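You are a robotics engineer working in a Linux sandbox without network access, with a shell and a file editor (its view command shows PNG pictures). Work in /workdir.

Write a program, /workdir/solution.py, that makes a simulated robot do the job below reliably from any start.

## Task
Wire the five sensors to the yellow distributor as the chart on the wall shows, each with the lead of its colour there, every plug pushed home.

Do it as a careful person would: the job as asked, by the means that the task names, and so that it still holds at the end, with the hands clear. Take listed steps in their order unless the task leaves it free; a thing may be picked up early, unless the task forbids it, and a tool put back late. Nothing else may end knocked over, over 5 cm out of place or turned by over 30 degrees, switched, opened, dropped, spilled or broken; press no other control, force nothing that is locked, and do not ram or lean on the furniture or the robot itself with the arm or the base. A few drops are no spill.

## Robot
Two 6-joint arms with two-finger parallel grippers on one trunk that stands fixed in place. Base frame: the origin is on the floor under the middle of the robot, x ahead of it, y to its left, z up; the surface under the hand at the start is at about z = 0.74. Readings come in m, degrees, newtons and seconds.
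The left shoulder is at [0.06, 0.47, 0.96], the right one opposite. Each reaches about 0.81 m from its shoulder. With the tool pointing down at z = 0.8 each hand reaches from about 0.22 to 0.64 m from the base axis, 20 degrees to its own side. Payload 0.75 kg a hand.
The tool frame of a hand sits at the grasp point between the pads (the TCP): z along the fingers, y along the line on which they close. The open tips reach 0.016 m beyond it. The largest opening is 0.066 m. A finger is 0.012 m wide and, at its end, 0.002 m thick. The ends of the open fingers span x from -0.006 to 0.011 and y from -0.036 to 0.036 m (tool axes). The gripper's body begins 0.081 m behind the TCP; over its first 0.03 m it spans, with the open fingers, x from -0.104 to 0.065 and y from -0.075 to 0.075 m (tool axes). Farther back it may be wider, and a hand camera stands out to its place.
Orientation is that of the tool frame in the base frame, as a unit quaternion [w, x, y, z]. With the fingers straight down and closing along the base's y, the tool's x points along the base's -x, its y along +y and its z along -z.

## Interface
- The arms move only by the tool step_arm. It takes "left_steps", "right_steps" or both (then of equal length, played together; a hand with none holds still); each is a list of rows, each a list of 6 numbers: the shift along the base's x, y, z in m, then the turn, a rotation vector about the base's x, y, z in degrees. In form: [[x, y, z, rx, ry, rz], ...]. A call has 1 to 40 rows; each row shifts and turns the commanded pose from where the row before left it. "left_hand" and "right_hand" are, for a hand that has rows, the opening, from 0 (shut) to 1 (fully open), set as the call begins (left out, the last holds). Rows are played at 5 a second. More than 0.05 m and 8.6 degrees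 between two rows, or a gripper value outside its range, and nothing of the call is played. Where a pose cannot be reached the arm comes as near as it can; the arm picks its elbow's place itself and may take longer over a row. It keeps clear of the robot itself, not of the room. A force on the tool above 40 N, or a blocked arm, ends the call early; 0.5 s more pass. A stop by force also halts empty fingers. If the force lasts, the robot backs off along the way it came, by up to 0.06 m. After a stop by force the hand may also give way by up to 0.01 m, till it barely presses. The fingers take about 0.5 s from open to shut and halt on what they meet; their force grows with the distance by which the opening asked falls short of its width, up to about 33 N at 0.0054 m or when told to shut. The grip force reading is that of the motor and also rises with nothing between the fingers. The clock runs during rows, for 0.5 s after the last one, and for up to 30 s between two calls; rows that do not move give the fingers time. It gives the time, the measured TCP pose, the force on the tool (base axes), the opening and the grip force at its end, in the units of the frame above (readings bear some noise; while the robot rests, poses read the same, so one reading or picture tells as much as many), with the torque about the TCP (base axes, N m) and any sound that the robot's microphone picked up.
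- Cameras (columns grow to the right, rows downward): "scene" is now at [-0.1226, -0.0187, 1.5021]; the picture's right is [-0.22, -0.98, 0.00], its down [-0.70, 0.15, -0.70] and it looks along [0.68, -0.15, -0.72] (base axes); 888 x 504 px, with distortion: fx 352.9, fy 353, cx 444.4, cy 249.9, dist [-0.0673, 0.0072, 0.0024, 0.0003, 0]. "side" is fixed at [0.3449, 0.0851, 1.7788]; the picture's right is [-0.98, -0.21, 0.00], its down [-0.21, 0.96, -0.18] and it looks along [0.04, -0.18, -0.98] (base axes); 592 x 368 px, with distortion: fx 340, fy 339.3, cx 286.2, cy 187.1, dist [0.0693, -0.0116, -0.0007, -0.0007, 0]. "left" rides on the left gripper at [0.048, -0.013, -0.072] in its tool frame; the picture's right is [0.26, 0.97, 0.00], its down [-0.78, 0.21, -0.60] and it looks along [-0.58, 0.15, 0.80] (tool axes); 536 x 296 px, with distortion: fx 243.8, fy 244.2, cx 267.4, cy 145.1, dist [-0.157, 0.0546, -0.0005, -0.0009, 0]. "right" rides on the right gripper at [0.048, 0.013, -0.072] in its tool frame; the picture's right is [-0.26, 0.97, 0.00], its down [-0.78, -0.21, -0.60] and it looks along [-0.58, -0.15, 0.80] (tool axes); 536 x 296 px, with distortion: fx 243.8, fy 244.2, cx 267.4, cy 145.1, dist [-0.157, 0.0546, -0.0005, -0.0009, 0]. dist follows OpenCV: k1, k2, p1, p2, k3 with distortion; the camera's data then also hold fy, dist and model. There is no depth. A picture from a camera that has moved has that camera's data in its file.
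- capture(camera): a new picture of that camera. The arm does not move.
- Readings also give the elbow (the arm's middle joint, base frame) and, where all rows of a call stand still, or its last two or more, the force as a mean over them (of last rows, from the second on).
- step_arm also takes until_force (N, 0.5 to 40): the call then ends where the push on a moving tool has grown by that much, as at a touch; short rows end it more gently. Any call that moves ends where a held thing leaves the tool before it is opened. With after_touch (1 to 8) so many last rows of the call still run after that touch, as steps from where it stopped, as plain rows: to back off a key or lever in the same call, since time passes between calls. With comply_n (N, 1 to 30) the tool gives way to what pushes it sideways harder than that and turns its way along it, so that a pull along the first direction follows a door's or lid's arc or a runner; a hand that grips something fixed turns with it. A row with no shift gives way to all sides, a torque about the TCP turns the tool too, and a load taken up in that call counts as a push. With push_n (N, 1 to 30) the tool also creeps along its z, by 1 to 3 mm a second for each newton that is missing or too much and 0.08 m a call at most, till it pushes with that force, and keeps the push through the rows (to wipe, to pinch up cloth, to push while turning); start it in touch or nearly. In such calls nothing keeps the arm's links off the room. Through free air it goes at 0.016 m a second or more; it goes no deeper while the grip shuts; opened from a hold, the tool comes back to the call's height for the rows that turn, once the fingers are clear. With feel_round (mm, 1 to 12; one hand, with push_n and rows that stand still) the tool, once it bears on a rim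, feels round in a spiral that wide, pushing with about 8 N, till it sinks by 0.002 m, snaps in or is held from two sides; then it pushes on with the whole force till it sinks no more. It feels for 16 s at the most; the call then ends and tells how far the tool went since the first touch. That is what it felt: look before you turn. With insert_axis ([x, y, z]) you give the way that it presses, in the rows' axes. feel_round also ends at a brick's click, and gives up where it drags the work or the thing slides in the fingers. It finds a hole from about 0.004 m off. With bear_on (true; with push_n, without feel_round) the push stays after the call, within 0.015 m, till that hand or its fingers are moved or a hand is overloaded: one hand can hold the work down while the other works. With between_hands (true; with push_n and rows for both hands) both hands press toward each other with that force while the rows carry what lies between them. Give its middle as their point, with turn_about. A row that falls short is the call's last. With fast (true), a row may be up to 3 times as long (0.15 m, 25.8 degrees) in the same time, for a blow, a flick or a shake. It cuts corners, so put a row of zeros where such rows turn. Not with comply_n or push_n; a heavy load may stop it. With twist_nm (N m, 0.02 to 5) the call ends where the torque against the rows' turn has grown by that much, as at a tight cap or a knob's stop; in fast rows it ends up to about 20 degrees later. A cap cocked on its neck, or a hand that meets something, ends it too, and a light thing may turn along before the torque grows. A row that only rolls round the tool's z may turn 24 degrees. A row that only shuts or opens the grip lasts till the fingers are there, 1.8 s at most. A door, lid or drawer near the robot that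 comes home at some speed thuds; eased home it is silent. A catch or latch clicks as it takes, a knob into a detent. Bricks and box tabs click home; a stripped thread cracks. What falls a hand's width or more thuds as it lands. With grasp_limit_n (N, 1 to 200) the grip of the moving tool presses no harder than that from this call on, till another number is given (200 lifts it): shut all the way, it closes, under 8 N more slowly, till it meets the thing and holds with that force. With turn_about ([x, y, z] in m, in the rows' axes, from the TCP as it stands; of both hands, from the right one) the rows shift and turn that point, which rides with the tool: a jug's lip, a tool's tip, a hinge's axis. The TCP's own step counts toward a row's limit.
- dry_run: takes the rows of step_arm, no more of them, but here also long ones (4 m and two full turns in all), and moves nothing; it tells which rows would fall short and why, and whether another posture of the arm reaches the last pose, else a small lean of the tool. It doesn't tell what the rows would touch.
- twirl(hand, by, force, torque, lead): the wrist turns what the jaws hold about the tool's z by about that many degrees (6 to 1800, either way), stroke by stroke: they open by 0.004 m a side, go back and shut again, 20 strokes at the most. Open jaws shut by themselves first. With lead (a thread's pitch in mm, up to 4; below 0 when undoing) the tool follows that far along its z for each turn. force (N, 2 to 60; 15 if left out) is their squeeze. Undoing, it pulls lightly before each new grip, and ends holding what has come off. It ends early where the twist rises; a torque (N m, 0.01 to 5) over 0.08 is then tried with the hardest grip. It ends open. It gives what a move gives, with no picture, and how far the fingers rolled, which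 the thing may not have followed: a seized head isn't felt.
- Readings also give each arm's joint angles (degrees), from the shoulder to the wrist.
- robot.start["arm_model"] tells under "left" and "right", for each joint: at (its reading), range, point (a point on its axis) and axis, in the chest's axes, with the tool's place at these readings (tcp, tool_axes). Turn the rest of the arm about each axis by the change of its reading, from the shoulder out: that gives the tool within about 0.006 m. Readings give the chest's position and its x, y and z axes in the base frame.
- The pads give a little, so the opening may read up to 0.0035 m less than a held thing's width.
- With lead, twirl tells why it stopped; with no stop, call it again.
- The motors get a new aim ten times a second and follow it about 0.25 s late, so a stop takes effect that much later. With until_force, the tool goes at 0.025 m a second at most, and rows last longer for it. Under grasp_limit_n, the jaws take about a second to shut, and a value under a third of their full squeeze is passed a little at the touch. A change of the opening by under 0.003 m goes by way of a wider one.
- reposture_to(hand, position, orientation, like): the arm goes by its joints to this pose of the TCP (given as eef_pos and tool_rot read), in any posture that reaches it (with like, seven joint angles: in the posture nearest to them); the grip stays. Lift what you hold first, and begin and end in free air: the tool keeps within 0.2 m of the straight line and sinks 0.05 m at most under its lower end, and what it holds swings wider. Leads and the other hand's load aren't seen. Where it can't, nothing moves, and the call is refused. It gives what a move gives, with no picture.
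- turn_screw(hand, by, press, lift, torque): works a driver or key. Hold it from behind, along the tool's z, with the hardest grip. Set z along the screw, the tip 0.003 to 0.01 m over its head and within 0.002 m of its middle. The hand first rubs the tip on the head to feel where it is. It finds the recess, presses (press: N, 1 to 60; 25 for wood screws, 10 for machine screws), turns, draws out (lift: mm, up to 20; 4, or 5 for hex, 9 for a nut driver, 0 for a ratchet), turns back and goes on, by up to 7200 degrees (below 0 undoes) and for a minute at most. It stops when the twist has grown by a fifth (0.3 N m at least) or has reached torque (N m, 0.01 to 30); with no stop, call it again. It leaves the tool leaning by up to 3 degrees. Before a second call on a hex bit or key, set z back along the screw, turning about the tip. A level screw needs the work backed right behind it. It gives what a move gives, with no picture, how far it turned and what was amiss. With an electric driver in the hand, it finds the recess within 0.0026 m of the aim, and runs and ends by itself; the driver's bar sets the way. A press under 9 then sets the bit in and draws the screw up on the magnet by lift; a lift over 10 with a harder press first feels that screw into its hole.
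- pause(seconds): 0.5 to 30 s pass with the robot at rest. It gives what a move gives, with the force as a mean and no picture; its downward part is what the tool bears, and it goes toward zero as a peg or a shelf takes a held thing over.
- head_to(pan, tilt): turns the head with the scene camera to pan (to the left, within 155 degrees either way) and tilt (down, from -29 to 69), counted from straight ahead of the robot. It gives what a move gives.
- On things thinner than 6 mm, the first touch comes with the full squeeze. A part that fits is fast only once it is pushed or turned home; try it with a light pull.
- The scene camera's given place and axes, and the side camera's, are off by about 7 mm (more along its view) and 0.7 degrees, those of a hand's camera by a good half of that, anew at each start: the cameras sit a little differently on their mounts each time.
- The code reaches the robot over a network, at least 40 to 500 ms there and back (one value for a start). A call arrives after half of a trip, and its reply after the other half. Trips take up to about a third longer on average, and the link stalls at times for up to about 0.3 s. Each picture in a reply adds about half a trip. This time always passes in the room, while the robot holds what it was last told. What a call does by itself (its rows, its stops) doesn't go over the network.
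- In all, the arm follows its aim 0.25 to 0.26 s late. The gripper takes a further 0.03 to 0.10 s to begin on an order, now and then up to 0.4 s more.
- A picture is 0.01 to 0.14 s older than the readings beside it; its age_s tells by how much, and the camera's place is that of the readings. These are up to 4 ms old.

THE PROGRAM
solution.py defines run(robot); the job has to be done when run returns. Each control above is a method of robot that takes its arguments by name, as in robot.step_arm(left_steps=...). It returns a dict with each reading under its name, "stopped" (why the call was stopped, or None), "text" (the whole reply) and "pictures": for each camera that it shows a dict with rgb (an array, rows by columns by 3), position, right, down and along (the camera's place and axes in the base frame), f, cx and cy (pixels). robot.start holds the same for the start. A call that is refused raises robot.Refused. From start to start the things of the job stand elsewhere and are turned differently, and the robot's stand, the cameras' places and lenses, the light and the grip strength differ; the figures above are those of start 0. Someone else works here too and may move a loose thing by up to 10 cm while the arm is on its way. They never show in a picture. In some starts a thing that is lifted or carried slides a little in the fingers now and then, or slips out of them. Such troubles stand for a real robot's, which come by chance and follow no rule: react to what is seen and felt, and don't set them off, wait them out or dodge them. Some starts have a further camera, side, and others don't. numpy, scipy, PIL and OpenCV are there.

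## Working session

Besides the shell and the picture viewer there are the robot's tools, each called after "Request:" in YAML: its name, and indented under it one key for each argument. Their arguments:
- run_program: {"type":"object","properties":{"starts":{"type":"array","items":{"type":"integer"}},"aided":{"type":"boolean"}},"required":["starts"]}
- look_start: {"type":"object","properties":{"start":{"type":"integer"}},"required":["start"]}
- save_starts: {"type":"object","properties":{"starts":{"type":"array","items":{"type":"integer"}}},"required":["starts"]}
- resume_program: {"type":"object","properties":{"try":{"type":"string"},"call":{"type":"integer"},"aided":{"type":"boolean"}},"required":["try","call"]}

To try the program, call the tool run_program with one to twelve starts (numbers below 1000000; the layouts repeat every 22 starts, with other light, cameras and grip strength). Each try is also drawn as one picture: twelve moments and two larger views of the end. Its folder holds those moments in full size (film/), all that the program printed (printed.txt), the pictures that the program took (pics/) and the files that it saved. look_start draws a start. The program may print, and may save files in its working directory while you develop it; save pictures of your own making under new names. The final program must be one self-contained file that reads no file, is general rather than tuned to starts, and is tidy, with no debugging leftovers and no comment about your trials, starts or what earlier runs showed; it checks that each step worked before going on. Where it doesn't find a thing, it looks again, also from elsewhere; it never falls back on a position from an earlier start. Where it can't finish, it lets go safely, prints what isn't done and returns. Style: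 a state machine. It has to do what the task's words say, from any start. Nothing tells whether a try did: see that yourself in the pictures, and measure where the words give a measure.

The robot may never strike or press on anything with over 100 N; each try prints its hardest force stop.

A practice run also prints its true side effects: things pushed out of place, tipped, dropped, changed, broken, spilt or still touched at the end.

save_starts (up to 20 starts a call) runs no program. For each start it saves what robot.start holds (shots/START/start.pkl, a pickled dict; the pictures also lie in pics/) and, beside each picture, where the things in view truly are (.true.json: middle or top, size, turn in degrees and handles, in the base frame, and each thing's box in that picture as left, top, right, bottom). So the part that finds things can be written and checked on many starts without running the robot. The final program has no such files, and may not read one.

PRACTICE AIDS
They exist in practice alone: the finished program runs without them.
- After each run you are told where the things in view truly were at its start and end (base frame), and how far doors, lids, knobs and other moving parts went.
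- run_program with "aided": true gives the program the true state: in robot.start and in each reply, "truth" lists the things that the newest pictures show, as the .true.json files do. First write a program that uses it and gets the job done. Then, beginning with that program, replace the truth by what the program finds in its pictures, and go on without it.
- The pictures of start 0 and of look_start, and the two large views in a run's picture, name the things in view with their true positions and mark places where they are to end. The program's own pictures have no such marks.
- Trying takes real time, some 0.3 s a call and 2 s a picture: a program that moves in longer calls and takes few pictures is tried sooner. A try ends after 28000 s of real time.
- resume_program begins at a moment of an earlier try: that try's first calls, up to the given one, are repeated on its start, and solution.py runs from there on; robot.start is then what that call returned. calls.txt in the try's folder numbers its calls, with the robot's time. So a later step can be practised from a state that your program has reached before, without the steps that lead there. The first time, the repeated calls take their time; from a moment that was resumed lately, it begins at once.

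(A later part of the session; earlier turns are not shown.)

```bash
cd /workdir && cat src/3_plugs.py src/4_motion.py
```

```text
# ---------------------------------------------------------------- seeing plugs

# A plug, counted from its tip: pin, metal collar, coloured body, strain relief.
PIN_END, COLLAR_END, BODY_END, PLUG_LENGTH = 0.00955, 0.01645, 0.0354, 0.0474
PIN_RADIUS, COLLAR_RADIUS, BODY_RADIUS = 0.00262, 0.0061, 0.00583
GRIP_STATION = 0.0245
LYING_Z = TABLE_Z + 0.006

# How surfaces look beside the table's green: log red/green, log blue/green, log brightness and its spread.
LOOKS = {"table": (0.0, 0.0, -0.15, 0.4), "plate": (0.22, 0.06, 0.2, 0.22), "yellow": (0.34, -1.15, -0.15, 0.45),
         "orange": (0.82, -0.82, -0.2, 0.45), "blue": (-0.38, 0.68, -0.45, 0.45), "grey": (0.13, 0.15, -0.22, 0.25),
         "black": (0.13, 0.12, -1.2, 0.33)}


@dataclass
class Plug:
    """A plug's tip and the direction in which it points, or arrays of many such poses."""
    tip: np.ndarray
    direction: np.ndarray
    score: float = 0.0

    def __getitem__(self, index):
        return Plug(self.tip[index], self.direction[index], self.score[index])

    def at(self, station):
        return self.tip - station * self.direction

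    def to_tool(self, tcp, axes):
        return Plug((self.tip - tcp) @ axes, self.direction @ axes, self.score)

    def from_tool(self, tcp, axes):
        return Plug(tcp + axes @ self.tip, axes @ self.direction, self.score)


def surface_layers(view):
    """For each kind of surface, how likely each pixel shows it."""
    image = cv2.GaussianBlur(view.image, (0, 0), 0.6) + 6
    table = table_green(cv2.GaussianBlur(view.image, (0, 0), 1.5))
    if table.sum() < 300:
        raise Setback("the picture shows too little of the table to tell colours by")
    ratio = image / np.median(image[table], axis=0)
    chroma = np.log(ratio[..., 0] / ratio[..., 1]) + 1j * np.log(ratio[..., 2] / ratio[..., 1])
    brightness = np.log(ratio.mean(-1))
    noise = 0.025 + 1.5 / image.mean(-1)
    layers = {}
    for name, (redness, blueness, level, spread) in LOOKS.items():
        hue = complex(redness, blueness)
        off = (chroma - hue) * np.exp(-1j * np.angle(hue))
        misfit = ((off.real / (noise + 0.25 * abs(hue))) ** 2 + (off.imag / (noise + 0.08 * abs(hue))) ** 2
                  + ((brightness - level) / spread) ** 2)
        layers[name] = np.exp(-0.5 * misfit)
    total = sum(layers.values()) + 0.004
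    layers = {name: (layer / total).astype(np.float32) for name, layer in layers.items()}
    layers["metal"] = np.exp(-0.5 * (np.abs(chroma - complex(0.19, 0.12)) / (noise + 0.06)) ** 2).astype(np.float32)
    return layers


def plug_frame(view, tips, directions):
    """For each plug pose, rows of: backward along it, sideways in the picture, and toward the camera."""
    sideways = unit(np.cross(directions, tips - 0.02 * directions - view.position))
    return np.stack([-directions, sideways, np.cross(directions, sideways)], -2)


def colour_score(view, layers, colour, tips, directions):
    """How well the colours at each pose agree with a plug of this colour, from 0 to 1."""
    frames = plug_frame(view, tips, directions)

    def mean(name, stations, offsets):
        points = tips[:, None] + grid(stations, offsets, [0.0]) @ frames
        return view.sample(points, layers[name] * view.visible).mean(1)

    along_body = np.linspace(0.02, 0.032, 4)
    body = mean(colour, along_body, [-0.0035, 0, 0.0035])
    flanks = mean(colour, along_body, [-0.0095, 0.0095])
    waist = mean(colour, [0.043, 0.047], [-0.006, 0.006])
    tail = mean(colour, [0.038, 0.042, 0.046, 0.05], [0])
    metal = (2 * mean("metal", [0.011, 0.014], [-0.003, 0, 0.003]) + mean("metal", [0.003, 0.006], [0])) / 3
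    ahead = np.maximum(mean(colour, [-0.01, -0.007, -0.004], [0]), mean(colour, [0.002, 0.005], [-0.0058, 0.0058]))
    stained = 0 if colour == "grey" else mean(colour, [0.011, 0.014], [-0.003, 0, 0.003])
    return (body * (1 - flanks) * (1 - 0.6 * waist) * (0.3 + 0.7 * tail) * (0.3 + 0.7 * metal)
            * (1 - 0.8 * ahead) * (1 - 0.5 * stained))


def tint(view, colour, plug):
    return colour_score(view, surface_layers(view), colour, plug.tip[None], plug.direction[None])[0]


def plug_outline(view, plug):
    """The edges that a plug shows from about this side as weights, points and normals, in the axes of plug_frame."""
    share = np.linspace(0, 1, 6)[:, None]
    front = 1.8 * share - 0.9
    flanks = np.array([[-1.6], [-1.5], [-1.2], [1.2], [1.5], [1.6]])
    backward, sideways, toward = np.eye(3)
    sight = unit(plug_frame(view, plug.tip, plug.direction) @ (view.position - plug.tip))
    dome = np.cos(front) * np.cross(sight, sideways) + np.sin(front) * sideways
    edges = [(1.5, PIN_RADIUS * (backward + dome), dome)]
    for weight, first, last in ((0.7, (0.003, PIN_RADIUS), (0.0062, PIN_RADIUS)),
                                (0.6, (PIN_END + 0.001, COLLAR_RADIUS), (COLLAR_END - 0.001, COLLAR_RADIUS)),
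                                (0.4, (COLLAR_END + 0.002, BODY_RADIUS), (BODY_END - 0.001, BODY_RADIUS)),
                                (0.7, (0.039, 0.004), (0.046, 0.00275))):
        stations, radii = np.hsplit(first + share * np.subtract(last, first), 2)
        edges += [(weight, stations * backward + radii * side, np.tile(side, (6, 1))) for side in (sideways, -sideways)]
    for weight, station, radius, angles in ((1.0, PIN_END, COLLAR_RADIUS, front), (1.3, COLLAR_END, BODY_RADIUS, front),
                                            (1.2, BODY_END, BODY_RADIUS, front), (0.6, PLUG_LENGTH, 0.0023, flanks)):
        arc = np.sin(angles) * sideways + np.cos(angles) * toward
        edges.append((weight, station * backward + radius * arc, np.tile(backward, (6, 1))))
    return [np.array(column) for column in zip(*edges)]


class Outline:
    """Measures how well the outline of a plug near the guess, but for a hidden length at its tip, lies on edges."""

    def __init__(self, view, guess, hidden=0.0):
        weights, points, normals = plug_outline(view, guess)
        shown = points[..., 0].min(1) >= hidden
        self.weights, self.points, self.normals = weights[shown] / weights[shown].sum(), points[shown], normals[shown]
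        self.view = view
        self.shading = np.log(cv2.GaussianBlur(view.image, (0, 0), 0.6) + 25)
        self.pixel = length(guess.tip - view.position) / view.focal[0]

    def contrast(self, tips, directions, reach=0.0):
        frames = plug_frame(self.view, tips, directions)[:, None]
        across = max(reach, self.pixel) * self.normals
        inner, outer = (self.view.sample(tips[:, None, None] + points @ frames, self.shading)
                        for points in (self.points - across, self.points + across))
        return np.log1p(length(inner - outer) / 0.12).mean(2) @ self.weights


def fit_plug(view, guess, shifts, turns, hidden=0.0):
    """Lays the plug's outline on the edges in the picture.

    The plug may leave the guess by the given shifts and by turns about its body, each a vector whose length is the
    likely size of that error.
    """
    outline = Outline(view, guess, hidden)
    shifts, turns = np.array(shifts), np.array(turns)

    def poses(values):
        directions = unit(guess.direction + np.cross(values[:, len(shifts):] @ turns, guess.direction))
        return guess.at(GRIP_STATION) + values[:, :len(shifts)] @ shifts + GRIP_STATION * directions, directions

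    random = np.random.default_rng(0)
    spread = np.eye(len(shifts) + len(turns))
    best = np.zeros((1, len(spread)))
    for stage, count in enumerate([3000, 1000, 600, 400, 300, 300, 200, 200]):
        steps = random.standard_normal((count, len(spread))) @ spread
        values = np.concatenate([best, best[random.integers(len(best), size=count)] + steps])
        scores = outline.contrast(*poses(values), 0.001 * 0.75 ** stage) - 0.01 * (values ** 2).sum(1)
        best = values[np.argsort(-scores)[:30]]
        spread = 0.6 * np.linalg.cholesky(np.cov(best.T) + 1e-5 * np.eye(len(spread))).T
    tips, directions = poses(best[:1])
    return Plug(tips[0], directions[0], outline.contrast(tips, directions)[0])


def standing_height(looks):
    """How far a plug stands over its seat, and how clearly it shows, from pairs of a view and the mouth in it."""
    options = grid(np.arange(-0.001, 0.008, 0.0002), *[np.linspace(-0.1, 0.1, 11)] * 2)
    directions = unit(np.c_[options[:, 1:], -np.ones(len(options))])
    tips = (PIN_END - options[:, :1]) * directions
    scores = np.mean([Outline(view, Plug(mouth - PIN_END * UP, -UP), PIN_END).contrast(mouth + tips, directions)
                      for view, mouth in looks], axis=0)
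    return options[scores.argmax(), 0], scores.max()


def fit_lying(view, guess, sway=0.003):
    sideways = unit(np.cross(UP, guess.direction))
    return fit_plug(view, guess, [sway * guess.direction, sway * sideways, 0.002 * UP], [0.15 * UP, 0.07 * sideways])


def lying_plugs(view, colour, low, high):
    """Plugs of this colour that seem to lie flat within the rectangle, the likeliest first."""
    layers = surface_layers(view)
    points = level_grid(low, high, LYING_Z, 0.002)
    if min(points.shape[:2]) < 10:
        return []
    patch = view.sample(points, layers[colour] * view.visible)
    core = cv2.GaussianBlur(patch, (0, 0), 1.5)
    blobs = np.where(core > 0.45, core - cv2.GaussianBlur(patch, (0, 0), 5), 0)
    order = np.argsort(-blobs.ravel())[:min(400, (blobs > 0.12).sum())]
    if not len(order):
        return []
    directions = np.tile(heading(np.radians(np.arange(0, 360, 12))), (len(order), 1))
    middles = np.repeat(points.reshape(-1, 3)[order], 30, axis=0)
    tips = middles + 0.026 * directions
    scores = colour_score(view, layers, colour, tips, directions)
    plugs = []
    while len(plugs) < 4 and scores.max() > 0.12:
        best = scores.argmax()
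        plugs.append(Plug(tips[best], directions[best], scores[best]))
        scores = np.where(length(middles - middles[best]) < 0.011, 0, scores)
    return plugs


def hide_fingers(view, tcp, axes, width):
    wedge = [(x, y, 0.018) for x in (-0.008, 0.008) for y in (-0.001, 0.004)]
    wedge += [(x, y, z) for x in (-0.017, 0.018) for y, z in ((-0.001, -0.055), (0.037, -0.04))]
    knuckle = grid([-0.02, 0.021], [0.002, 0.062], [-0.034, -0.06])
    for corners in (np.array(wedge), knuckle):
        lines = corners[:, None, None] + np.linspace(0, 1, 9)[:, None] * (corners - corners[:, None])[:, :, None]
        for sign in (-1, 1):
            view.hide(tcp + (lines.reshape(-1, 3) + [0, width / 2, 0]) * [1, sign, 1] @ axes.T)


def finger_room(view, plug):
    """How much of the ground where the fingers come down beside the plug is bare, from 0 to 1."""
    layers = surface_layers(view)
    frame = np.array([-plug.direction, unit(np.cross(UP, plug.direction)), UP])
    spots = plug.tip + grid(np.linspace(0.018, 0.036, 7), [-0.017, -0.013, -0.01, 0.01, 0.013, 0.017], [-0.003]) @ frame
    return float(view.sample(spots, layers["table"] + layers["plate"]).mean())


# ---------------------------------------------------------------- moving

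def box_distance(points, boxes):
    """Distance from each point to the nearest of the boxes (low, high); negative inside."""
    nearest = np.full(points.shape[:-1], np.inf)
    for low, high in boxes:
        outside = np.maximum(np.array(low) - points, points - np.array(high))
        nearest = np.minimum(nearest, length(np.maximum(outside, 0)) + np.minimum(outside.max(-1), 0))
    return nearest


class Room:
    """What lies round the arms and what they have to keep clear of."""

    STAND = ((-1, -1, 0), (0.186, 1, 0.837))
    PLATE = ((-0.05, -0.162, TABLE_Z - 0.1), (0.146, 0.162, 0.749))

    def __init__(self, calibration, table_low, table_high):
        """The table's corners are counted from the panel."""
        self.calibration = calibration
        self.low, self.high = table_low, table_high
        self.plugged = {}

    def socket(self, socket):
        return self.calibration.from_panel(SOCKETS[socket])

    def table_corners(self):
        panel = self.calibration.values[:2]
        return np.array([0.2, panel[1] + self.low[1] - 0.05]), panel + self.high + [0, 0.02]

    def fittings(self):
        """Boxes round the distributor, the sensors and the standing plugs, counted from the panel."""
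        boxes = [((0.086, -0.104, TABLE_Z), (0.133, 0.104, SOCKETS[0, 2]))]
        boxes += [((-0.026, y - 0.018, TABLE_Z), (0.017, y + 0.018, z)) for _, y, z in SOCKETS[SENSORS]]
        return boxes + [(SOCKETS[k] - [0.006, 0.006, 0.02], SOCKETS[k] + [0.006, 0.006, 0.038]) for k in self.plugged]

    def distance(self, points):
        wall = self.high[0]
        walls = [((wall, -2, 0), (2, 2, 3)), ((wall - 0.02, -2, 1.08), (2, 2, 3)),
                 ((-2, -2, 0), (2, self.low[1] - 0.03, 0.83)), ((wall - 0.2, -2, 0), (2, self.low[1] - 0.05, 1.05))]
        near_panel = box_distance(self.calibration.to_panel(points), walls + self.fittings() + [self.PLATE])
        return np.minimum(np.minimum(near_panel, box_distance(points, [self.STAND])), points[..., 2] - TABLE_Z + 0.004)

    def off_plate(self, points):
        """Level distance from the panel's plate; negative over it."""
        return box_distance(self.calibration.to_panel(points) * [1, 1, 0] + (TABLE_Z - 0.05) * UP, [self.PLATE])

    def table_space(self, points):
        """Distance from points on the table to its edges, the robot's stand and the panel."""
        local = self.calibration.to_panel(points)
        return np.min([points[..., 0] - self.STAND[1][0], self.high[0] - local[..., 0], self.high[1] - local[..., 1],
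                       local[..., 1] - self.low[1], self.off_plate(points)], axis=0)

    def clearance(self, side, joints, opening):
        """Free space round the hand and forearm at each of these postures."""
        joints = np.nan_to_num(joints)
        centres, radii = arm_spheres(side, joints, opening)
        # The robot shuns its own stand by its readings, whatever their errors.
        as_read = arm_spheres(side, joints - self.calibration.joint_errors(side, joints), opening)[0]
        return (np.minimum(self.distance(centres), box_distance(as_read, [self.STAND])) - radii).min(-1)

    def tangle(self, side, joints, opening):
        """What share of the hand is among the cables of the finished leads at each of these postures."""
        leads = [(a, b) for a, b in product(self.plugged, repeat=2) if a < b and self.plugged[a] == self.plugged[b]]
        arches = [(spot - 0.03, spot + [0.03, 0.03, 0.095]) for ends in leads
                  for spot in np.linspace(*SOCKETS[list(ends)], 4)]
        centres, radii = arm_spheres(side, np.nan_to_num(joints), opening)
        return np.clip((radii - box_distance(self.calibration.to_panel(centres), arches)) / 0.03, 0, 1).mean(-1)

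    def plugs_in(self, view, colour, low, high):
        """The plugs of this colour that the picture shows lying within the rectangle, the likeliest first."""
        for box in self.fittings() + [((-0.05, -0.162, TABLE_Z), self.PLATE[1])] * (colour == "grey"):
< truncated lines 286-320 >
...d(self, name):
        return self.cell.readings[f"{self.side}_{name}"]

    def read_joints(self):
        sign = -1 if self.side == "left" else 1
        return np.radians(np.delete(self.read("joint angles"), 2) * [sign, 1, 1, sign, 1, sign])

    def errors(self, joints):
        return self.cell.calibration.joint_errors(self.side, joints)

    def joints(self):
        return self.read_joints() + self.errors(self.read_joints())

    def pose(self):
        tcp, axes, _ = forward(self.side, self.joints())
        return tcp + self.read("eef_pos") - forward(self.side, self.read_joints())[0], axes

    def play(self, rows, opening=None, **options):
        """Plays rows; tells whether they were stopped."""
        if opening is not None:
            options[f"{self.side}_hand"] = opening / FULL_OPENING
        parts = np.maximum(length(rows[:, :3]) / 0.048, length(rows[:, 3:]) / 8.4).astype(int) + 1
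        rows = np.repeat(rows / parts[:, None], parts, axis=0)
        for first in range(0, len(rows), 40):
            options[f"{self.side}_steps"] = rows[first:first + 40].tolist()
            stopped = self.cell.call("step_arm", **options)["stopped"]
            if self.holding and self.read("width") < 0.007:
                self.holding = False
                raise Setback(f"the plug slipped out of the {self.side} hand")
            if stopped:
                return True
        return False

    def hold(self, rows, opening=None, **options):
        return self.play(np.zeros((rows, 6)), opening, **options)

    def shift(self, offset, stride=0.02, **options):
        count = int(length(offset) / stride) + 1
        return self.play(np.tile(np.concatenate([offset / count, np.zeros(3)]), (count, 1)), **options)

    def rows(self, way, stride=0.035):
        return rows_along(self.side, way - self.errors(way), stride)

    def follow(self, way, stride=0.035, **options):
        if self.play(self.rows(way, stride), **options):
            raise Setback(f"the {self.side} arm was stopped on its way")

    def touch_down(self, reach, level=np.inf):
        """Goes down till the hand, or what it holds, bears on something; short of the level it presses harder first."""
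        for force in (5, 5, 5, 8, 12):
            before = self.pose()[0][2]
            stopped = self.shift(-reach * UP, stride=0.004, until_force=force)
            height = self.pose()[0][2]
            if stopped and before - height < 0.002 and height < level:
                return
            reach = 0.012 + max(height - level, 0)

    def raised(self, joints, height, back=0.0):
        """The posture with the TCP as far toward this height, and back toward the robot, as the arm gets it."""
        tcp, axes, _ = forward(self.side, joints)
        trials = inverse(self.side, tcp + np.linspace(1, 0, 6)[:, None] * [-back, 0, max(height - tcp[2], 0)], axes)
        usable = (joint_room(trials) > -0.15) & (np.abs(trials - joints).max(-1) < 1.5)
        return trials[usable.argmax()] if usable.any() else joints

    def detours(self, start, goal, floor):
        """Postures to go through so that the hand rises to the floor's height before it crosses, plain ones first."""
        for height, back in grid([floor, floor + 0.05, floor - 0.04], [0.0, 0.05]):
            first, last = self.raised(start, height, back), self.raised(goal, height, back)
            yield first, last
            yield first, self.raised(sweep(self.side, first, last, 3)[1], height + 0.03, 0.05), last
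        random = np.random.default_rng(0)
        for scatter in np.linspace(0.1, 0.6, 120):
            first, last = (self.raised(joints, floor - random.uniform(0, 0.1), random.uniform(-0.03, 0.08))
                           for joints in (start, goal))
            middle = first + random.uniform(0.2, 0.8) * (last - first) + scatter * random.standard_normal(6)
            if joint_room(middle) > 0 and forward(self.side, middle)[0][2] > floor - 0.06:
                yield first, middle, last

    def free_ways(self, start, goal, floor):
        """Ways to the goal that are free and on which a lead that is plugged in at the anchor stays slack."""
        width, room = self.read("width"), self.cell.room
        at_ends = room.clearance(self.side, np.array([start, goal]), width)
        for stops in self.detours(start, goal, floor):
            stops = (start, *stops, goal)
            way = np.concatenate([sweep(self.side, a, b, 30) for a, b in zip(stops, stops[1:])])
            tcp = forward(self.side, way)[0]
            spans = np.zeros(2) if self.anchor is None else length(tcp - self.anchor)
            needed = np.min([ends - 0.003 + 0.1 * length(tcp - tcp[k]) for k, ends in zip((0, -1), at_ends)], axis=0)
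            if (spans.max() < max(spans[0], spans[-1], 0.24) + 0.012
                    and (room.clearance(self.side, way, width) > np.minimum(needed, 0.012)).all()):
                yield way

    def route(self, goal, floor, start=None):
        """The plainest free way to the goal, unless one of the next few brushes much less cable."""
        if not np.isfinite(goal).all():
            raise Setback(f"the pose is out of the {self.side} arm's reach")
        best, least = None, np.inf
        for way in islice(self.free_ways(self.joints() if start is None else start, goal, floor), 8):
            brushing = length(np.diff(way, axis=0)) @ self.cell.room.tangle(self.side, way[1:], self.read("width"))
            if brushing < 0.75 * least:
                best, least = way, brushing
            if least < 0.003:
                break
        if best is None:
            raise Setback(f"there is no free way for the {self.side} arm")
        return best

    def travel(self, goal, floor=0.95, stride=0.035, **options):
        """Goes to a posture by a free way; after a stop it tries once more, slowly."""
        if self.play(self.rows(self.route(goal, floor), stride), **options):
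            self.follow(self.route(goal, floor), stride / 2, **options)

    def rest_joints(self):
        return inverse(self.side, np.array([0.3, SHOULDER[self.side][1], 1.03]), tool_axes(0.0, 0.0))

    def rest(self):
        if np.abs(self.joints() - self.rest_joints()).max() > 0.1:
            self.travel(self.rest_joints())

    def settle(self, tcp, axes, tolerance, **options):
        """Comes down on a pose closely.

        Friction leaves each joint behind its aim, but always by the same amount when it arrives from the same side.
        So the arm backs up and comes down again with its aim corrected, until it is there.
        """
        goal = inverse(self.side, tcp, axes)
        rise = inverse(self.side, tcp + 0.012 * UP, axes) - goal
        if not np.isfinite(rise).all() or np.abs(goal - self.joints()).max() > 1.2:
            raise Setback(f"the pose is out of the {self.side} arm's reach")
        above = goal + np.copysign(np.maximum(np.abs(rise), np.radians([0.9, 0.6, 0.8, 1.5, 1.5, 1.5])), rise)
        for attempt in range(4):
            here, turn = self.pose()
            if attempt and length(here - tcp) < tolerance and np.abs(turn - axes).max() < 0.02:
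                break
            now = self.joints()
            stops = np.concatenate([np.linspace(now, above, int(length(tcp - here) / 0.015) + 2),
                                    np.linspace(above, goal, 4)[1:]])
            rows = rows_between(*forward(self.side, stops - self.errors(stops))[:2])
            rows[0, :3] -= here - forward(self.side, now)[0]
            if self.play(np.concatenate([rows, np.zeros((1, 6))]), **options):
                raise Setback(f"the {self.side} hand met something")

    def mount(self, view):
        """Where the readings put the camera of this picture, in the tool's axes."""
        tcp, axes, _ = forward(self.side, self.read_joints())
        return (view.position - tcp) @ axes, axes.T @ view.axes

    def look(self):
        """A picture from the hand's camera, with the camera's true place."""
        view = View(self.cell.call("capture", camera=self.side)["pictures"][self.side])
        view.mount = self.mount(view)
        view.position, view.axes = self.cell.calibration.camera(self.side, self.read_joints(), view.mount)
        hide_fingers(view, *self.pose(), self.read("width"))
        return view

    def viewpoints(self, target, distances, tilts, aim):
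        """Free postures from which the camera sees the target along the aim (tool axes): joints, tilts, distances."""
        options = grid(np.radians(np.arange(-180, 180, 15)), np.radians(tilts), distances)
        axes = tool_axes(options[:, 0], options[:, 1])
        mirror = np.array([1, -1 if self.side == "left" else 1, 1])
        in_tool = mirror * ([0.048, 0.013, -0.072] + options[:, 2:] * unit(np.array(aim)))
        tcp = target - turned(axes, in_tool)
        joints = inverse(self.side, tcp, axes)
        usable = np.flatnonzero((joint_room(joints) > 0.02) & (tcp[:, 2] > TABLE_Z + 0.05))
        usable = usable[self.cell.room.clearance(self.side, joints[usable], FULL_OPENING) > 0.025]
        return joints[usable], options[usable, 1], options[usable, 2]


class Cell:
    """The robot with what it knows of its surroundings."""

    def __init__(self, robot):
        self.robot = robot
        self.readings = robot.start
        self.arms = {side: Arm(self, side) for side in SIDES}
        self.calibration = Calibration(np.zeros(2), 0.0)
        self.room = None
        self.sounds = []

    def call(self, name, **arguments):
        try:
            reply = getattr(self.robot, name)(**arguments)
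        except self.robot.Refused as refusal:
            raise Setback(f"{name} was refused: {refusal}") from refusal
        if "left_eef_pos" in reply:
            self.readings = reply
        self.sounds += [sound for sound in ("snap", "pop") if sound in str(reply.get("heard"))]
        return reply

    def use(self, arm):
        """Gets the other arm out of the way."""
        for other in self.arms.values():
            if other is not arm:
                other.rest()

    def scene(self, pan, tilt):
        """A picture from the head, moved by the error with which the head first saw the panel."""
        self.call("head_to", pan=pan, tilt=tilt)
        view = View(self.call("capture", camera="scene")["pictures"]["scene"])
        view.position[:2] += (self.calibration.values - self.calibration.guess)[:2]
        return view

    def overview(self):
        """A picture of the table from the head, with both arms out of the way."""
        self.use(None)
        return self.scene(-6, 48)

    def look_from(self, arm, joints):
        self.use(arm)
        arm.travel(joints, opening=FULL_OPENING)
        arm.hold(1)
        return arm.look()

    def look_down(self, spot, tilt):
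        """A picture of a spot on the table from the hand that gets there most easily with about this tilt, or None."""
        options = []
        for arm in self.arms.values():
            joints, tilts, distances = arm.viewpoints(spot, [0.22, 0.27], range(-40, 41, 16), (-0.44, -0.13, 0.89))
            costs = (2 * np.abs(tilts - tilt) + 0.4 * length(joints - arm.joints()) - 2 * distances
                     + 30 * self.room.tangle(arm.side, joints, FULL_OPENING))
            options += zip(costs, [arm] * len(costs), joints)
        return self.look_from(*min(options, key=lambda option: option[0])[1:]) if options else None

    def lookouts(self):
        """Arms and postures for oblique pictures of both rows of sockets, with the hand over the cables to come."""
        wanted = [(SOCKETS[PORTS].mean(0), bearing, 0.91) for bearing in (-0.5, 0.0, 0.5)]
        wanted += [(SOCKETS[k], bearing, 0.86) for k in (7, 9) for bearing in (-0.35, 0.35)]
        chosen = []
        for place, bearing, lowest in wanted:
            spot, options = self.calibration.from_panel(place + 0.012 * UP), []
            for arm in self.arms.values():
                joints, tilts, distances = arm.viewpoints(spot, np.arange(0.18, 0.3, 0.015), [18, 24, 30, 36],
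                                                          (-0.31, -0.09, 0.95))
                tcp, axes, _ = forward(arm.side, joints)
                costs = (3 * length(unit(axes[..., 2] * [1, 1, 0]) - heading(bearing)) - np.sin(tilts + 0.3) / distances
                         + 60 * np.maximum(lowest - tcp[:, 2], 0) - np.minimum(joint_room(joints), 0.3))
                options += zip(costs, [arm] * len(costs), joints)
            chosen += [min(options, key=lambda option: option[0])[1:]] if options else []
        return sorted(chosen, key=lambda lookout: lookout[0].side)

    def survey(self):
        """Finds the panel and the table; gives the wiring on the chart."""
        for arm in self.arms.values():
            arm.follow(sweep(arm.side, arm.joints(), arm.rest_joints()), opening=FULL_OPENING)
        for pan, tilt in ((-6, 46), (-6, 36), (10, 50), (-22, 50), (0, 58)):
            view = self.scene(pan, tilt)
            distributor = find_distributor(view)
            if distributor is None:
                continue
            middle, along = distributor
            yaw = np.arctan2(-along[0], along[1])
            panel_at = middle - 0.1 * heading(yaw)
            low, high = find_table(view, panel_at)
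            wiring = read_chart(view, high[0], panel_at[1])
            if wiring:
                self.calibration = Calibration(panel_at, yaw)
                self.room = Room(self.calibration, low - panel_at[:2], high - panel_at[:2])
                return wiring
        raise Setback("the distributor or the chart can't be seen")

    def calibrate(self, arm):
        """Looks at the sockets from postures that differ as much as they can, until enough pictures agree."""
        middle = self.calibration.from_panel(np.array([0.055, 0.0, 0.775]))
        joints, tilts, _ = arm.viewpoints(middle, [0.19, 0.24, 0.3], [-35, -15, 5, 20, 35, 50], (-0.36, -0.1, 0.93))
        chosen = [np.argmin(np.abs(tilts) + 0.2 * length(joints - arm.joints()))]
        weighted = joints * [1.5, 1.5, 1.5, 1, 1.5, 0.6]
        while len(chosen) < min(14, len(joints)):
            chosen.append(length(weighted[:, None] - weighted[chosen]).min(1).argmax())
        for batch in (chosen[:1], chosen[1:8], chosen[8:]):
            while batch and self.calibration.agreeing(arm.side) < 7:
                nearest = min(batch, key=lambda k: length(joints[k] - arm.joints()))
                batch.remove(nearest)
                arm.travel(joints[nearest], floor=0.88)
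                arm.hold(1)
                view = arm.look()
                rings = find_rings(view, self.calibration.from_panel(SOCKETS))
                self.calibration.add(Sighting(arm.side, arm.read_joints(), view.mount, rings))
        arm.rest()
        if self.calibration.agreeing(arm.side) < 5:
            raise Setback(f"the {arm.side} camera doesn't find the sockets")
```

```bash
cd /workdir && sed -n 70,115p src/4_motion.py; cat src/5_skills.py
```

```text
        return np.clip((radii - box_distance(self.calibration.to_panel(centres), arches)) / 0.03, 0, 1).mean(-1)

    def plugs_in(self, view, colour, low, high):
        """The plugs of this colour that the picture shows lying within the rectangle, the likeliest first."""
        for box in self.fittings() + [((-0.05, -0.162, TABLE_Z), self.PLATE[1])] * (colour == "grey"):
            view.hide(self.calibration.from_panel(grid(*np.transpose(box))))
        table_low, table_high = self.table_corners()
        edge = np.array(self.STAND[1])
        shadow = edge[0] + (edge[0] - view.position[0]) * (edge[2] - LYING_Z) / max(view.position[2] - edge[2], 0.01)
        table_low[0] = max(table_low[0], shadow + 0.005)
        plugs = lying_plugs(view, colour, np.maximum(low[:2], table_low), np.minimum(high[:2], table_high))
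        return [self.resting(view, plug) for plug in plugs]

    def traces(self, view, colour):
        """Where a picture from afar suggests plugs of this colour, or failing that its cable."""
        low, high = self.table_corners()
        low = np.array([0.24, low[1]])
        plugs = self.plugs_in(view, colour, low, high)
        points = level_grid(low + [0.01, 0.08], high - [0.015, 0.05], LYING_Z, 0.002)
        amount = cv2.GaussianBlur(view.sample(points, surface_layers(view)[colour] * view.visible), (0, 0), 15)
        densest = points.reshape(-1, 3)[amount.argmax()]
        return [plug.at(GRIP_STATION) for plug in plugs[:2] if plug.score > 0.3] + [densest]

    def resting(self, view, plug):
        """Lifts the ends of a plug, taken to lie on the table, along the lines of sight where the plate is there."""
        ends = np.array([plug.at(0.012), plug.at(0.034)])
        lifted = ends + (view.position - ends) * (self.PLATE[1][2] - TABLE_Z) / (view.position[2] - LYING_Z)
        front, rear = np.where(self.off_plate(lifted)[:, None] < 0, lifted, ends)
        return Plug(front + 0.012 * unit(front - rear), unit(front - rear), plug.score)


class Arm:
    """One arm.  Poses and joint angles given to it and by it are true ones, corrected by the calibration."""

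    def __init__(self, cell, side):
        self.cell, self.side = cell, side
        self.holding = False
        self.anchor = None

    def read(self, name):
        return self.cell.readings[f"{self.side}_{name}"]

    def read_joints(self):
        sign = -1 if self.side == "left" else 1
        return np.radians(np.delete(self.read("joint angles"), 2) * [sign, 1, 1, sign, 1, sign])



# ---------------------------------------------------------------- handling plugs

SLANT = np.radians(42)
FINGER_END = np.array([0.0, 0.0, 0.016])
GRIP_OPENING, NARROW_OPENING, LOOSE_OPENING = 0.026, 0.02, 0.016
SEAT_DEPTH = 0.0107
EASED_GRIP, FULL_GRIP = 4, 200
DOWNWARD = [0, 0, -1]


@dataclass
class Grip:
    """A way to take a lying plug: the fingers lean toward its tip; the camera is on the tip's side unless flipped."""
    arm: Arm
    lean: float = SLANT
    flipped: bool = False
    skew: float = 0.0

    def pose(self, plugs):
        yaw = np.arctan2(plugs.direction[..., 1], plugs.direction[..., 0]) + self.skew
        axes = tool_axes(yaw, self.lean) if self.flipped else tool_axes(yaw + np.pi, -self.lean)
        station = GRIP_STATION + 0.004 * (np.sin(SLANT) - abs(np.sin(self.lean)))
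        finger_end = plugs.at(station) + 0.006 * (abs(np.sin(self.lean)) - 1) * UP
        return finger_end - axes @ FINGER_END, axes

    def joints(self, plugs, height=0.0):
        tcp, axes = self.pose(plugs)
        return inverse(self.arm.side, tcp + height * UP, axes)

    def ease(self, plugs):
        """How comfortably the arm can grip there and lift again, up to 1; negative where it can't."""
        joints = np.stack([self.joints(plugs), self.joints(plugs, 0.05)])
        ease = np.array(np.minimum(joint_room(joints).min(0) / 0.25, 1))
        reached = ease > -0.5
        space = self.arm.cell.room.clearance(self.arm.side, joints[:, reached], GRIP_OPENING).min(0)
        ease[reached] = np.minimum(ease[reached], (space - 0.001) / 0.008)
        return ease.clip(-1, 1)

    def blocked(self, plug):
        """Whether a finger would come down on the panel's plate while the plug lies lower."""
        tcp, axes = self.pose(plug)
        ends = tcp + (FINGER_END + grid([-0.005, 0.005], [-GRIP_OPENING / 2, GRIP_OPENING / 2], [0])) @ axes.T
        return plug.at(GRIP_STATION)[2] < LYING_Z + 0.005 and self.arm.cell.room.off_plate(ends).min() < 0.002

    def squared(self):
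        return replace(self, skew=0.0)

    def aim(self):
        """Where a plug that lies flat is in the tool's axes when the fingers are about to shut."""
        plug = Plug(np.zeros(3), heading(0.0))
        return plug.to_tool(*self.squared().pose(plug))

    def hold(self):
        """Where the plug is held: the squeeze draws it a little deeper between the fingers."""
        aim = self.aim()
        return Plug(aim.tip + 0.0025 * (UP @ self.squared().pose(Plug(np.zeros(3), heading(0.0)))[1]), aim.direction)


def upright_axes(held, azimuth):
    """Tool axes, facing the azimuth, in which the held plug points straight down."""
    axes = tool_axes(0.0, np.arctan2(held.direction[0], held.direction[2]))
    roll = Rotation.from_rotvec(np.cross(axes @ held.direction, -UP)).as_matrix()
    return rot_z(azimuth) @ roll @ axes


def insertion_options(arm, held, socket):
    """Azimuths from which the arm could push the held plug into the socket, and the ease of each."""
    room = arm.cell.room
    azimuths = np.radians(np.arange(-130, 131, 5))
    axes = upright_axes(held, azimuths)
    seated = room.socket(socket) - SEAT_DEPTH * UP - axes @ held.tip
    tcps = [seated - back * axes[..., 2] for back in (0.0, 0.02, 0.045)] + [seated + 0.04 * UP]
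    joints = inverse(arm.side, np.stack(tcps), axes)
    space = room.clearance(arm.side, joints[:3], 0.016).min(0)
    return azimuths, np.minimum(np.minimum(joint_room(joints).min(0) / 0.35, (space + 0.003) / 0.016), 1)


def insertion_tangle(arm, held, socket, azimuths):
    """How much the hand would be among other cables when it has pushed the plug in from each azimuth."""
    room, axes = arm.cell.room, upright_axes(held, azimuths)
    seated = inverse(arm.side, room.socket(socket) - SEAT_DEPTH * UP - axes @ held.tip, axes)
    return room.tangle(arm.side, seated, NARROW_OPENING)


def plug_near(cell, view, colour, expected, within):
    """The plug of this colour that the picture shows near the expected one."""
    middle = expected.at(GRIP_STATION)
    found = cell.room.plugs_in(view, colour, middle - within - 0.025, middle + within + 0.025)
    guesses = [expected] + [plug for plug in found[:2] if length(plug.at(GRIP_STATION) - middle) < within]
    plugs = [fit_lying(view, guess) for guess in guesses]
    best = max(plugs, key=lambda plug: plug.score + 2 * tint(view, colour, plug))
    print("near", len(plugs), best.score, tint(view, colour, best))
    if tint(view, colour, best) < 0.15:
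        raise Setback(f"the {colour} plug is not where it was expected")
    return best


def plugs_round(room, view, colour, spot):
    """The plugs of this colour that seem to lie round the spot, the likeliest first; over 1, a score is certain."""
    plugs = [fit_lying(view, guess) for guess in room.plugs_in(view, colour, spot - 0.17, spot + 0.17)[:3]
             if guess.score > 0.2]
    for plug in plugs:
        plug.score = tint(view, colour, plug) / {"grey": 0.35, "orange": 0.52}.get(colour, 0.45)
    return sorted(plugs, key=lambda plug: -plug.score)


def shut(arm, widest=0.013):
    """Shuts the fingers hard; tells whether a plug is between them."""
    arm.hold(4, opening=0.0, grasp_limit_n=FULL_GRIP)
    print("width", arm.read("width"))
    arm.holding = 0.009 < arm.read("width") < widest
    return arm.holding


def approach_plug(grip, colour, plug):
    """Brings the open fingers just over the plug, guided by the hand's camera; gives the plug as seen last."""
    arm = grip.arm
    for _ in range(3):
        nearby = length((arm.pose()[0] - plug.tip)[:2]) < 0.07
        arm.travel(grip.joints(plug, 0.03), floor=0.79 if nearby else 0.91, opening=0.042)
        before, plug = plug, plug_near(arm.cell, arm.look(), colour, plug, 0.06)
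        if grip.ease(plug) < -0.4:
            raise Setback(f"the {colour} plug lies awkwardly for this grip")
        if length(plug.tip - before.tip) < 0.02:
            break
    tcp, axes = grip.pose(plug)
    arm.settle(tcp + 0.008 * UP, axes, 0.002, opening=GRIP_OPENING)
    return plug


def shut_on_plug(grip, colour, plug):
    """Sets the fingers down beside the plug, checks by sight and shuts them; gives the plug's place in the hand."""
    arm, aim = grip.arm, grip.aim()
    for last in (False, True):
        arm.touch_down(0.026)
        plug = plug_near(arm.cell, arm.look(), colour, plug, 0.03)
        seen = plug.to_tool(*arm.pose())
        error = seen.at(GRIP_STATION) - aim.at(GRIP_STATION)
        along, above = error @ aim.direction, -(arm.pose()[1] @ error)[2]
        askew = abs(np.arcsin(seen.direction[1]))
        print("grip error", np.array([along, error[1], above]) * 1e3, np.degrees(askew), np.degrees(plug.direction[2]))
        if (np.abs([along, error[1], max(above, 0)]) < ([0.007] * 3 if last else [0.0035, 0.007, 0.005])).all() and askew < 0.7:
            break
        if last:
            raise Setback(f"the fingers don't get round the {colour} plug")
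        arm.shift(0.015 * UP, stride=0.005)
        tcp, axes = grip.pose(plug)
        arm.settle(tcp + 0.012 * UP, axes, 0.002)
    if not shut(arm):
        raise Setback(f"the fingers missed the {colour} plug")
    direction = unit(seen.direction * [1, 0, 1])
    return Plug(grip.hold().at(GRIP_STATION) + (GRIP_STATION + along) * direction, direction)


def grip_anew(grip):
    """Loosens the fingers so that the plug drops flat, follows it if it slides, and shuts them; tells if they hold it."""
    arm = grip.arm
    arm.holding = False
    arm.hold(4, opening=LOOSE_OPENING)
    for _ in range(3):
        view, aim = arm.look(), grip.aim().from_tool(*arm.pose())
        fits = [fit_lying(view, Plug(aim.at(back), aim.direction)) for back in np.linspace(-0.027, 0.027, 7)]
        plug = max(fits, key=lambda plug: plug.score - 5 * length(plug.tip - aim.tip))
        slide = (plug.tip - aim.tip) @ aim.direction
        print("slide", slide * 1e3, plug.score)
        if abs(slide) < 0.004:
            break
        arm.shift(slide * aim.direction + 0.003 * UP, stride=0.005)
        arm.touch_down(0.012)
    return shut(arm)


def held_plug(arm, view, held):
    """Where the plug sits in the fingers now, allowing that it has slid or turned since it was held so."""
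    tcp, axes = arm.pose()
    closing = axes[:, 1]
    expected = held.from_tool(tcp, axes)

    def fit(guess, doubt):
        ray = unit(guess.at(GRIP_STATION) - view.position)
        return fit_plug(view, guess, [doubt * guess.direction, doubt * ray, 0.0007 * closing],
                        [40 * doubt * closing, 0.015 * np.cross(closing, guess.direction)])

    def moved(slide, pivot):
        direction = Rotation.from_rotvec(pivot * closing).apply(expected.direction)
        return Plug(expected.at(GRIP_STATION) + (GRIP_STATION + slide) * direction, direction)

    fits = [fit(moved(slide, 0.0), 0.004) for slide in (0.0, -0.007, 0.007)]
    if max(plug.score for plug in fits) < 1.4:
        fits += [fit(moved(slide, pivot), 0.004) for slide, pivot in grid([-0.012, 0.0], [-0.95, -0.5, 0.5])]
    return fit(max(fits, key=lambda plug: plug.score - 4 * length(plug.tip - expected.tip)), 0.002).to_tool(tcp, axes)


def stands_out(held):
    """How far the held plug's tip is beyond the fingers, along the plug."""
    return (held.tip - FINGER_END) @ held.direction


def seen_mouths(view, sockets):
    """Where the picture shows the mouths of the sockets, by how much they are all off, and which show as empty."""
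    steps = 0.001 * grid(np.arange(-8, 9), np.arange(-8, 9), [0])
    scores = ring_score(view, sockets[:, None] + steps) - 10 * length(steps)
    centres, scores = centre_rings(view, sockets + steps[scores.argmax(1)])
    shown = (scores > 0.45) & (length(sockets - view.position) < 0.34)
    rays = unit(centres - view.position)
    across = np.eye(3) - rays[:, :, None] * rays[:, None]
    errors = 0.003 * length(sockets - view.position)
    shift = np.zeros(3)
    for tolerance in (0.004, 0.0015, 0.0007):
        misses = length(turned(across, centres - sockets - shift))
        weighted = across * (shown / (1 + (misses / tolerance) ** 2) ** 2 / errors ** 2)[:, None, None]
        prior = np.diag(np.array([0.003, 0.003, 0.0015]) ** -2)
        shift = np.linalg.solve(weighted.sum(0) + prior, turned(weighted, centres - sockets).sum(0))
    return centres, shift, shown & (misses < 0.0015)


def clear_mouths(view, room):
    """The mouths, as this picture shows them, of those sockets in which it would show a plug well."""
    sockets = room.socket(slice(None))
    mouths, _, shown = seen_mouths(view, sockets)
    shown &= view.sees(mouths[:, None] + np.linspace(0, 0.03, 4)[:, None] * UP).all(1)
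    print("mouths", np.flatnonzero(shown), length(sockets - view.position)[shown] * 100)
    return {socket: mouths[socket] for socket in np.flatnonzero(shown & (length(sockets - view.position) < 0.3))}


def look_unchanged(before, now, sockets):
    """Which sockets look the same in two pictures that were taken from one place."""
    def change(points):
        first, second = (np.log(view.sample(points, cv2.GaussianBlur(view.image, (0, 0), 0.7)) + 20)
                         for view in (before, now))
        return second - first

    exposure = np.median(change(level_grid(sockets.min(0) - 0.03, sockets.max(0) + 0.03, 0.76, 0.004)), axis=(0, 1))
    over_sockets = sockets[:, None] + grid([0.0], np.linspace(-0.004, 0.004, 5), np.linspace(0.0, 0.024, 7))
    return length(change(over_sockets) - exposure).mean(1) < 0.17


def is_home(looks, colour, presses):
    """Whether these pairs of a view and the mouth in it show a plug all the way in; each press allows a little more."""
    if not looks:
        return presses > 0
    height, clearness = standing_height(looks)
    emptiness = np.mean([centre_rings(view, mouth[None], [0.0004])[1][0] for view, mouth in looks])
    print("   standing", colour, looks[0][1][:2], len(looks), height * 1e3, clearness, emptiness)
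    return (emptiness < 0.46 and clearness > (0.93 if colour == "grey" else 1.1) - 0.1 * presses
            and height < 0.0013 + 0.0004 * presses)


def line_up(arm, held, socket, azimuth):
    """Looks at the plug and its socket together from just over it; gives the plug's place in the hand and the mouth."""
    sockets = arm.cell.room.socket(slice(None))
    mouth = sockets[socket]
    for height in (0.01, 0.0075):
        axes = upright_axes(held, azimuth)
        arm.settle(mouth + height * UP - axes @ held.tip, axes, 0.002)
        view = arm.look()
        before, held = held, held_plug(arm, view, held)
        _, shift, shown = seen_mouths(view, sockets)
        print("low look", shift * 1e3, np.flatnonzero(shown), (held.tip - before.tip) * 1e3, held.score)
        mouth = sockets[socket] + shift
        if shown[socket] and length(held.tip - before.tip) < 0.003:
            break
    return held, mouth


def push_down(arm, rows):
    """Pushes the held plug down, and a little backward, since the push bends a slanted hand forward."""
    fingers = arm.pose()[1][:, 2]
    arm.hold(rows, push_n=16, insert_axis=unit(0.8 * fingers[2] * fingers * [1, 1, 0] - UP).tolist())


def push_home(arm, start):
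    """Lowers the held plug into the socket, feels for the hole and pushes; tells whether the plug snapped in.

    The start is the TCP at which the plug's tip is at the socket's mouth.
    """
    sounds, first = arm.cell.sounds, len(arm.cell.sounds)

    def depth():
        print("  depth", (arm.pose()[0] - start) * 1e3, arm.read("contact_force"))
        return (start - arm.pose()[0])[2]

    def snapped():
        return sounds[first:][-1:] == ["snap"]

    arm.shift(-0.016 * UP, stride=0.003, until_force=5)
    arm.hold(3, push_n=10, feel_round=2 if depth() > 0.003 else 4, insert_axis=DOWNWARD)
    if snapped() or depth() > 0.0025 and length((start - arm.pose()[0])[:2]) < 0.007:
        push_down(arm, 6)
    return depth() > SEAT_DEPTH / 2 and snapped()


def brush_socket(arm, start, axes):
    """Winds the held plug's pin outward from the start, just over the socket's top, to push a cable off it."""
    arm.settle(start + 0.003 * UP, axes, 0.001)
    angles = np.radians(np.arange(0, 781, 20))
    spiral = np.minimum(0.0014 * angles, 0.01)[:, None] * heading(angles)
    arm.play(np.c_[np.diff(spiral, axis=0), np.zeros((len(angles) - 1, 3))])
    print("brushed", (arm.pose()[0] - start) * 1e3, arm.read("contact_force"))
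    arm.shift(0.025 * UP, stride=0.008)


def grip_standing(grip, socket, azimuth):
    """Takes a plug that stands in its socket, centred on it by sight; gives its place in the hand, or None."""
    arm, held = grip.arm, grip.hold()
    axes = upright_axes(held, azimuth)
    seated = Plug(arm.cell.room.socket(socket) - PIN_END * UP, -UP)
    tcp = arm.cell.room.socket(socket) - SEAT_DEPTH * UP - axes @ held.tip
    arm.travel(inverse(arm.side, tcp - 0.13 * axes[:, 2], axes), opening=NARROW_OPENING)
    arm.follow(sweep(arm.side, arm.joints(), inverse(arm.side, tcp - 0.04 * axes[:, 2], axes)), stride=0.02)
    arm.settle(tcp - 0.012 * axes[:, 2], axes, 0.003)
    closing = axes[:, 1]
    seen = fit_plug(arm.look(), seated, [0.0015 * closing, 0.003 * UP], [0.04 * np.cross(closing, UP)], PIN_END)
    aside = (seen.at(GRIP_STATION) - seated.at(GRIP_STATION)) @ closing
    print("standing seen", aside * 1e3, (seen.tip - seated.tip) * 1e3, seen.score)
    if seen.score > 1.1 and abs(aside) < 0.003:
        tcp = tcp + aside * closing
    arm.settle(tcp, axes, 0.001)
    print("standing grip", (arm.pose()[0] - tcp) * 1e3)
    return held if shut(arm, 0.016) else None


def let_go(arm, retreat, opening=GRIP_OPENING):
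    arm.holding, arm.anchor = False, None
    arm.hold(3, opening=opening, grasp_limit_n=FULL_GRIP)
    arm.shift(retreat, stride=0.012)


def back_off(arm):
    """Lets go of a standing plug and draws the hand far back along its fingers, so that any cable slides off it."""
    let_go(arm, 0.008 * UP - 0.03 * arm.pose()[1][:, 2], NARROW_OPENING)
    tcp, axes = arm.pose()
    way = inverse(arm.side, tcp - np.linspace(0, 0.17, 18)[:, None] * axes[:, 2], axes)
    smooth = np.abs(np.diff(way, axis=0, prepend=way[:1])).max(-1) < 0.3
    free = np.logical_and.accumulate(smooth & (joint_room(way) > -0.12))
    if free.sum() > 2:
        arm.follow(way[free], stride=0.018)


def lay_flat(grip, place, floor):
    """Takes the held plug to a place on the table and sets it down with an eased grip, in which it turns flat."""
    tcp, axes = grip.pose(place)
    grip.arm.travel(grip.joints(place, 0.04), floor=floor, stride=0.025)
    grip.arm.settle(tcp + 0.02 * UP, axes, 0.005)
    grip.arm.hold(2, grasp_limit_n=EASED_GRIP)
    print("eased", grip.arm.read("width"), grip.arm.read("gripper_force"))
    grip.arm.touch_down(0.034, tcp[2] + 0.001)


def trail(arm, start, goal):
    """Lifts a loose lead so that it hangs from the start posture, sets its free plug down and goes on to the goal."""
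    tcp, axes, _ = forward(arm.side, start)
    arm.travel(start, floor=tcp[2] + 0.08, stride=0.025)
    arm.hold(6)
    onward = (forward(arm.side, goal)[0] - tcp) * [1, 1, 0]
    touched = inverse(arm.side, tcp - 0.05 * UP + 0.05 * onward, axes)
    if not np.isfinite(touched).all():
        raise Setback("the way down is out of reach")
    way = arm.route(goal, 0.0, start=touched)
    arm.follow(np.concatenate([sweep(arm.side, arm.joints(), touched), way]), stride=0.018)
```

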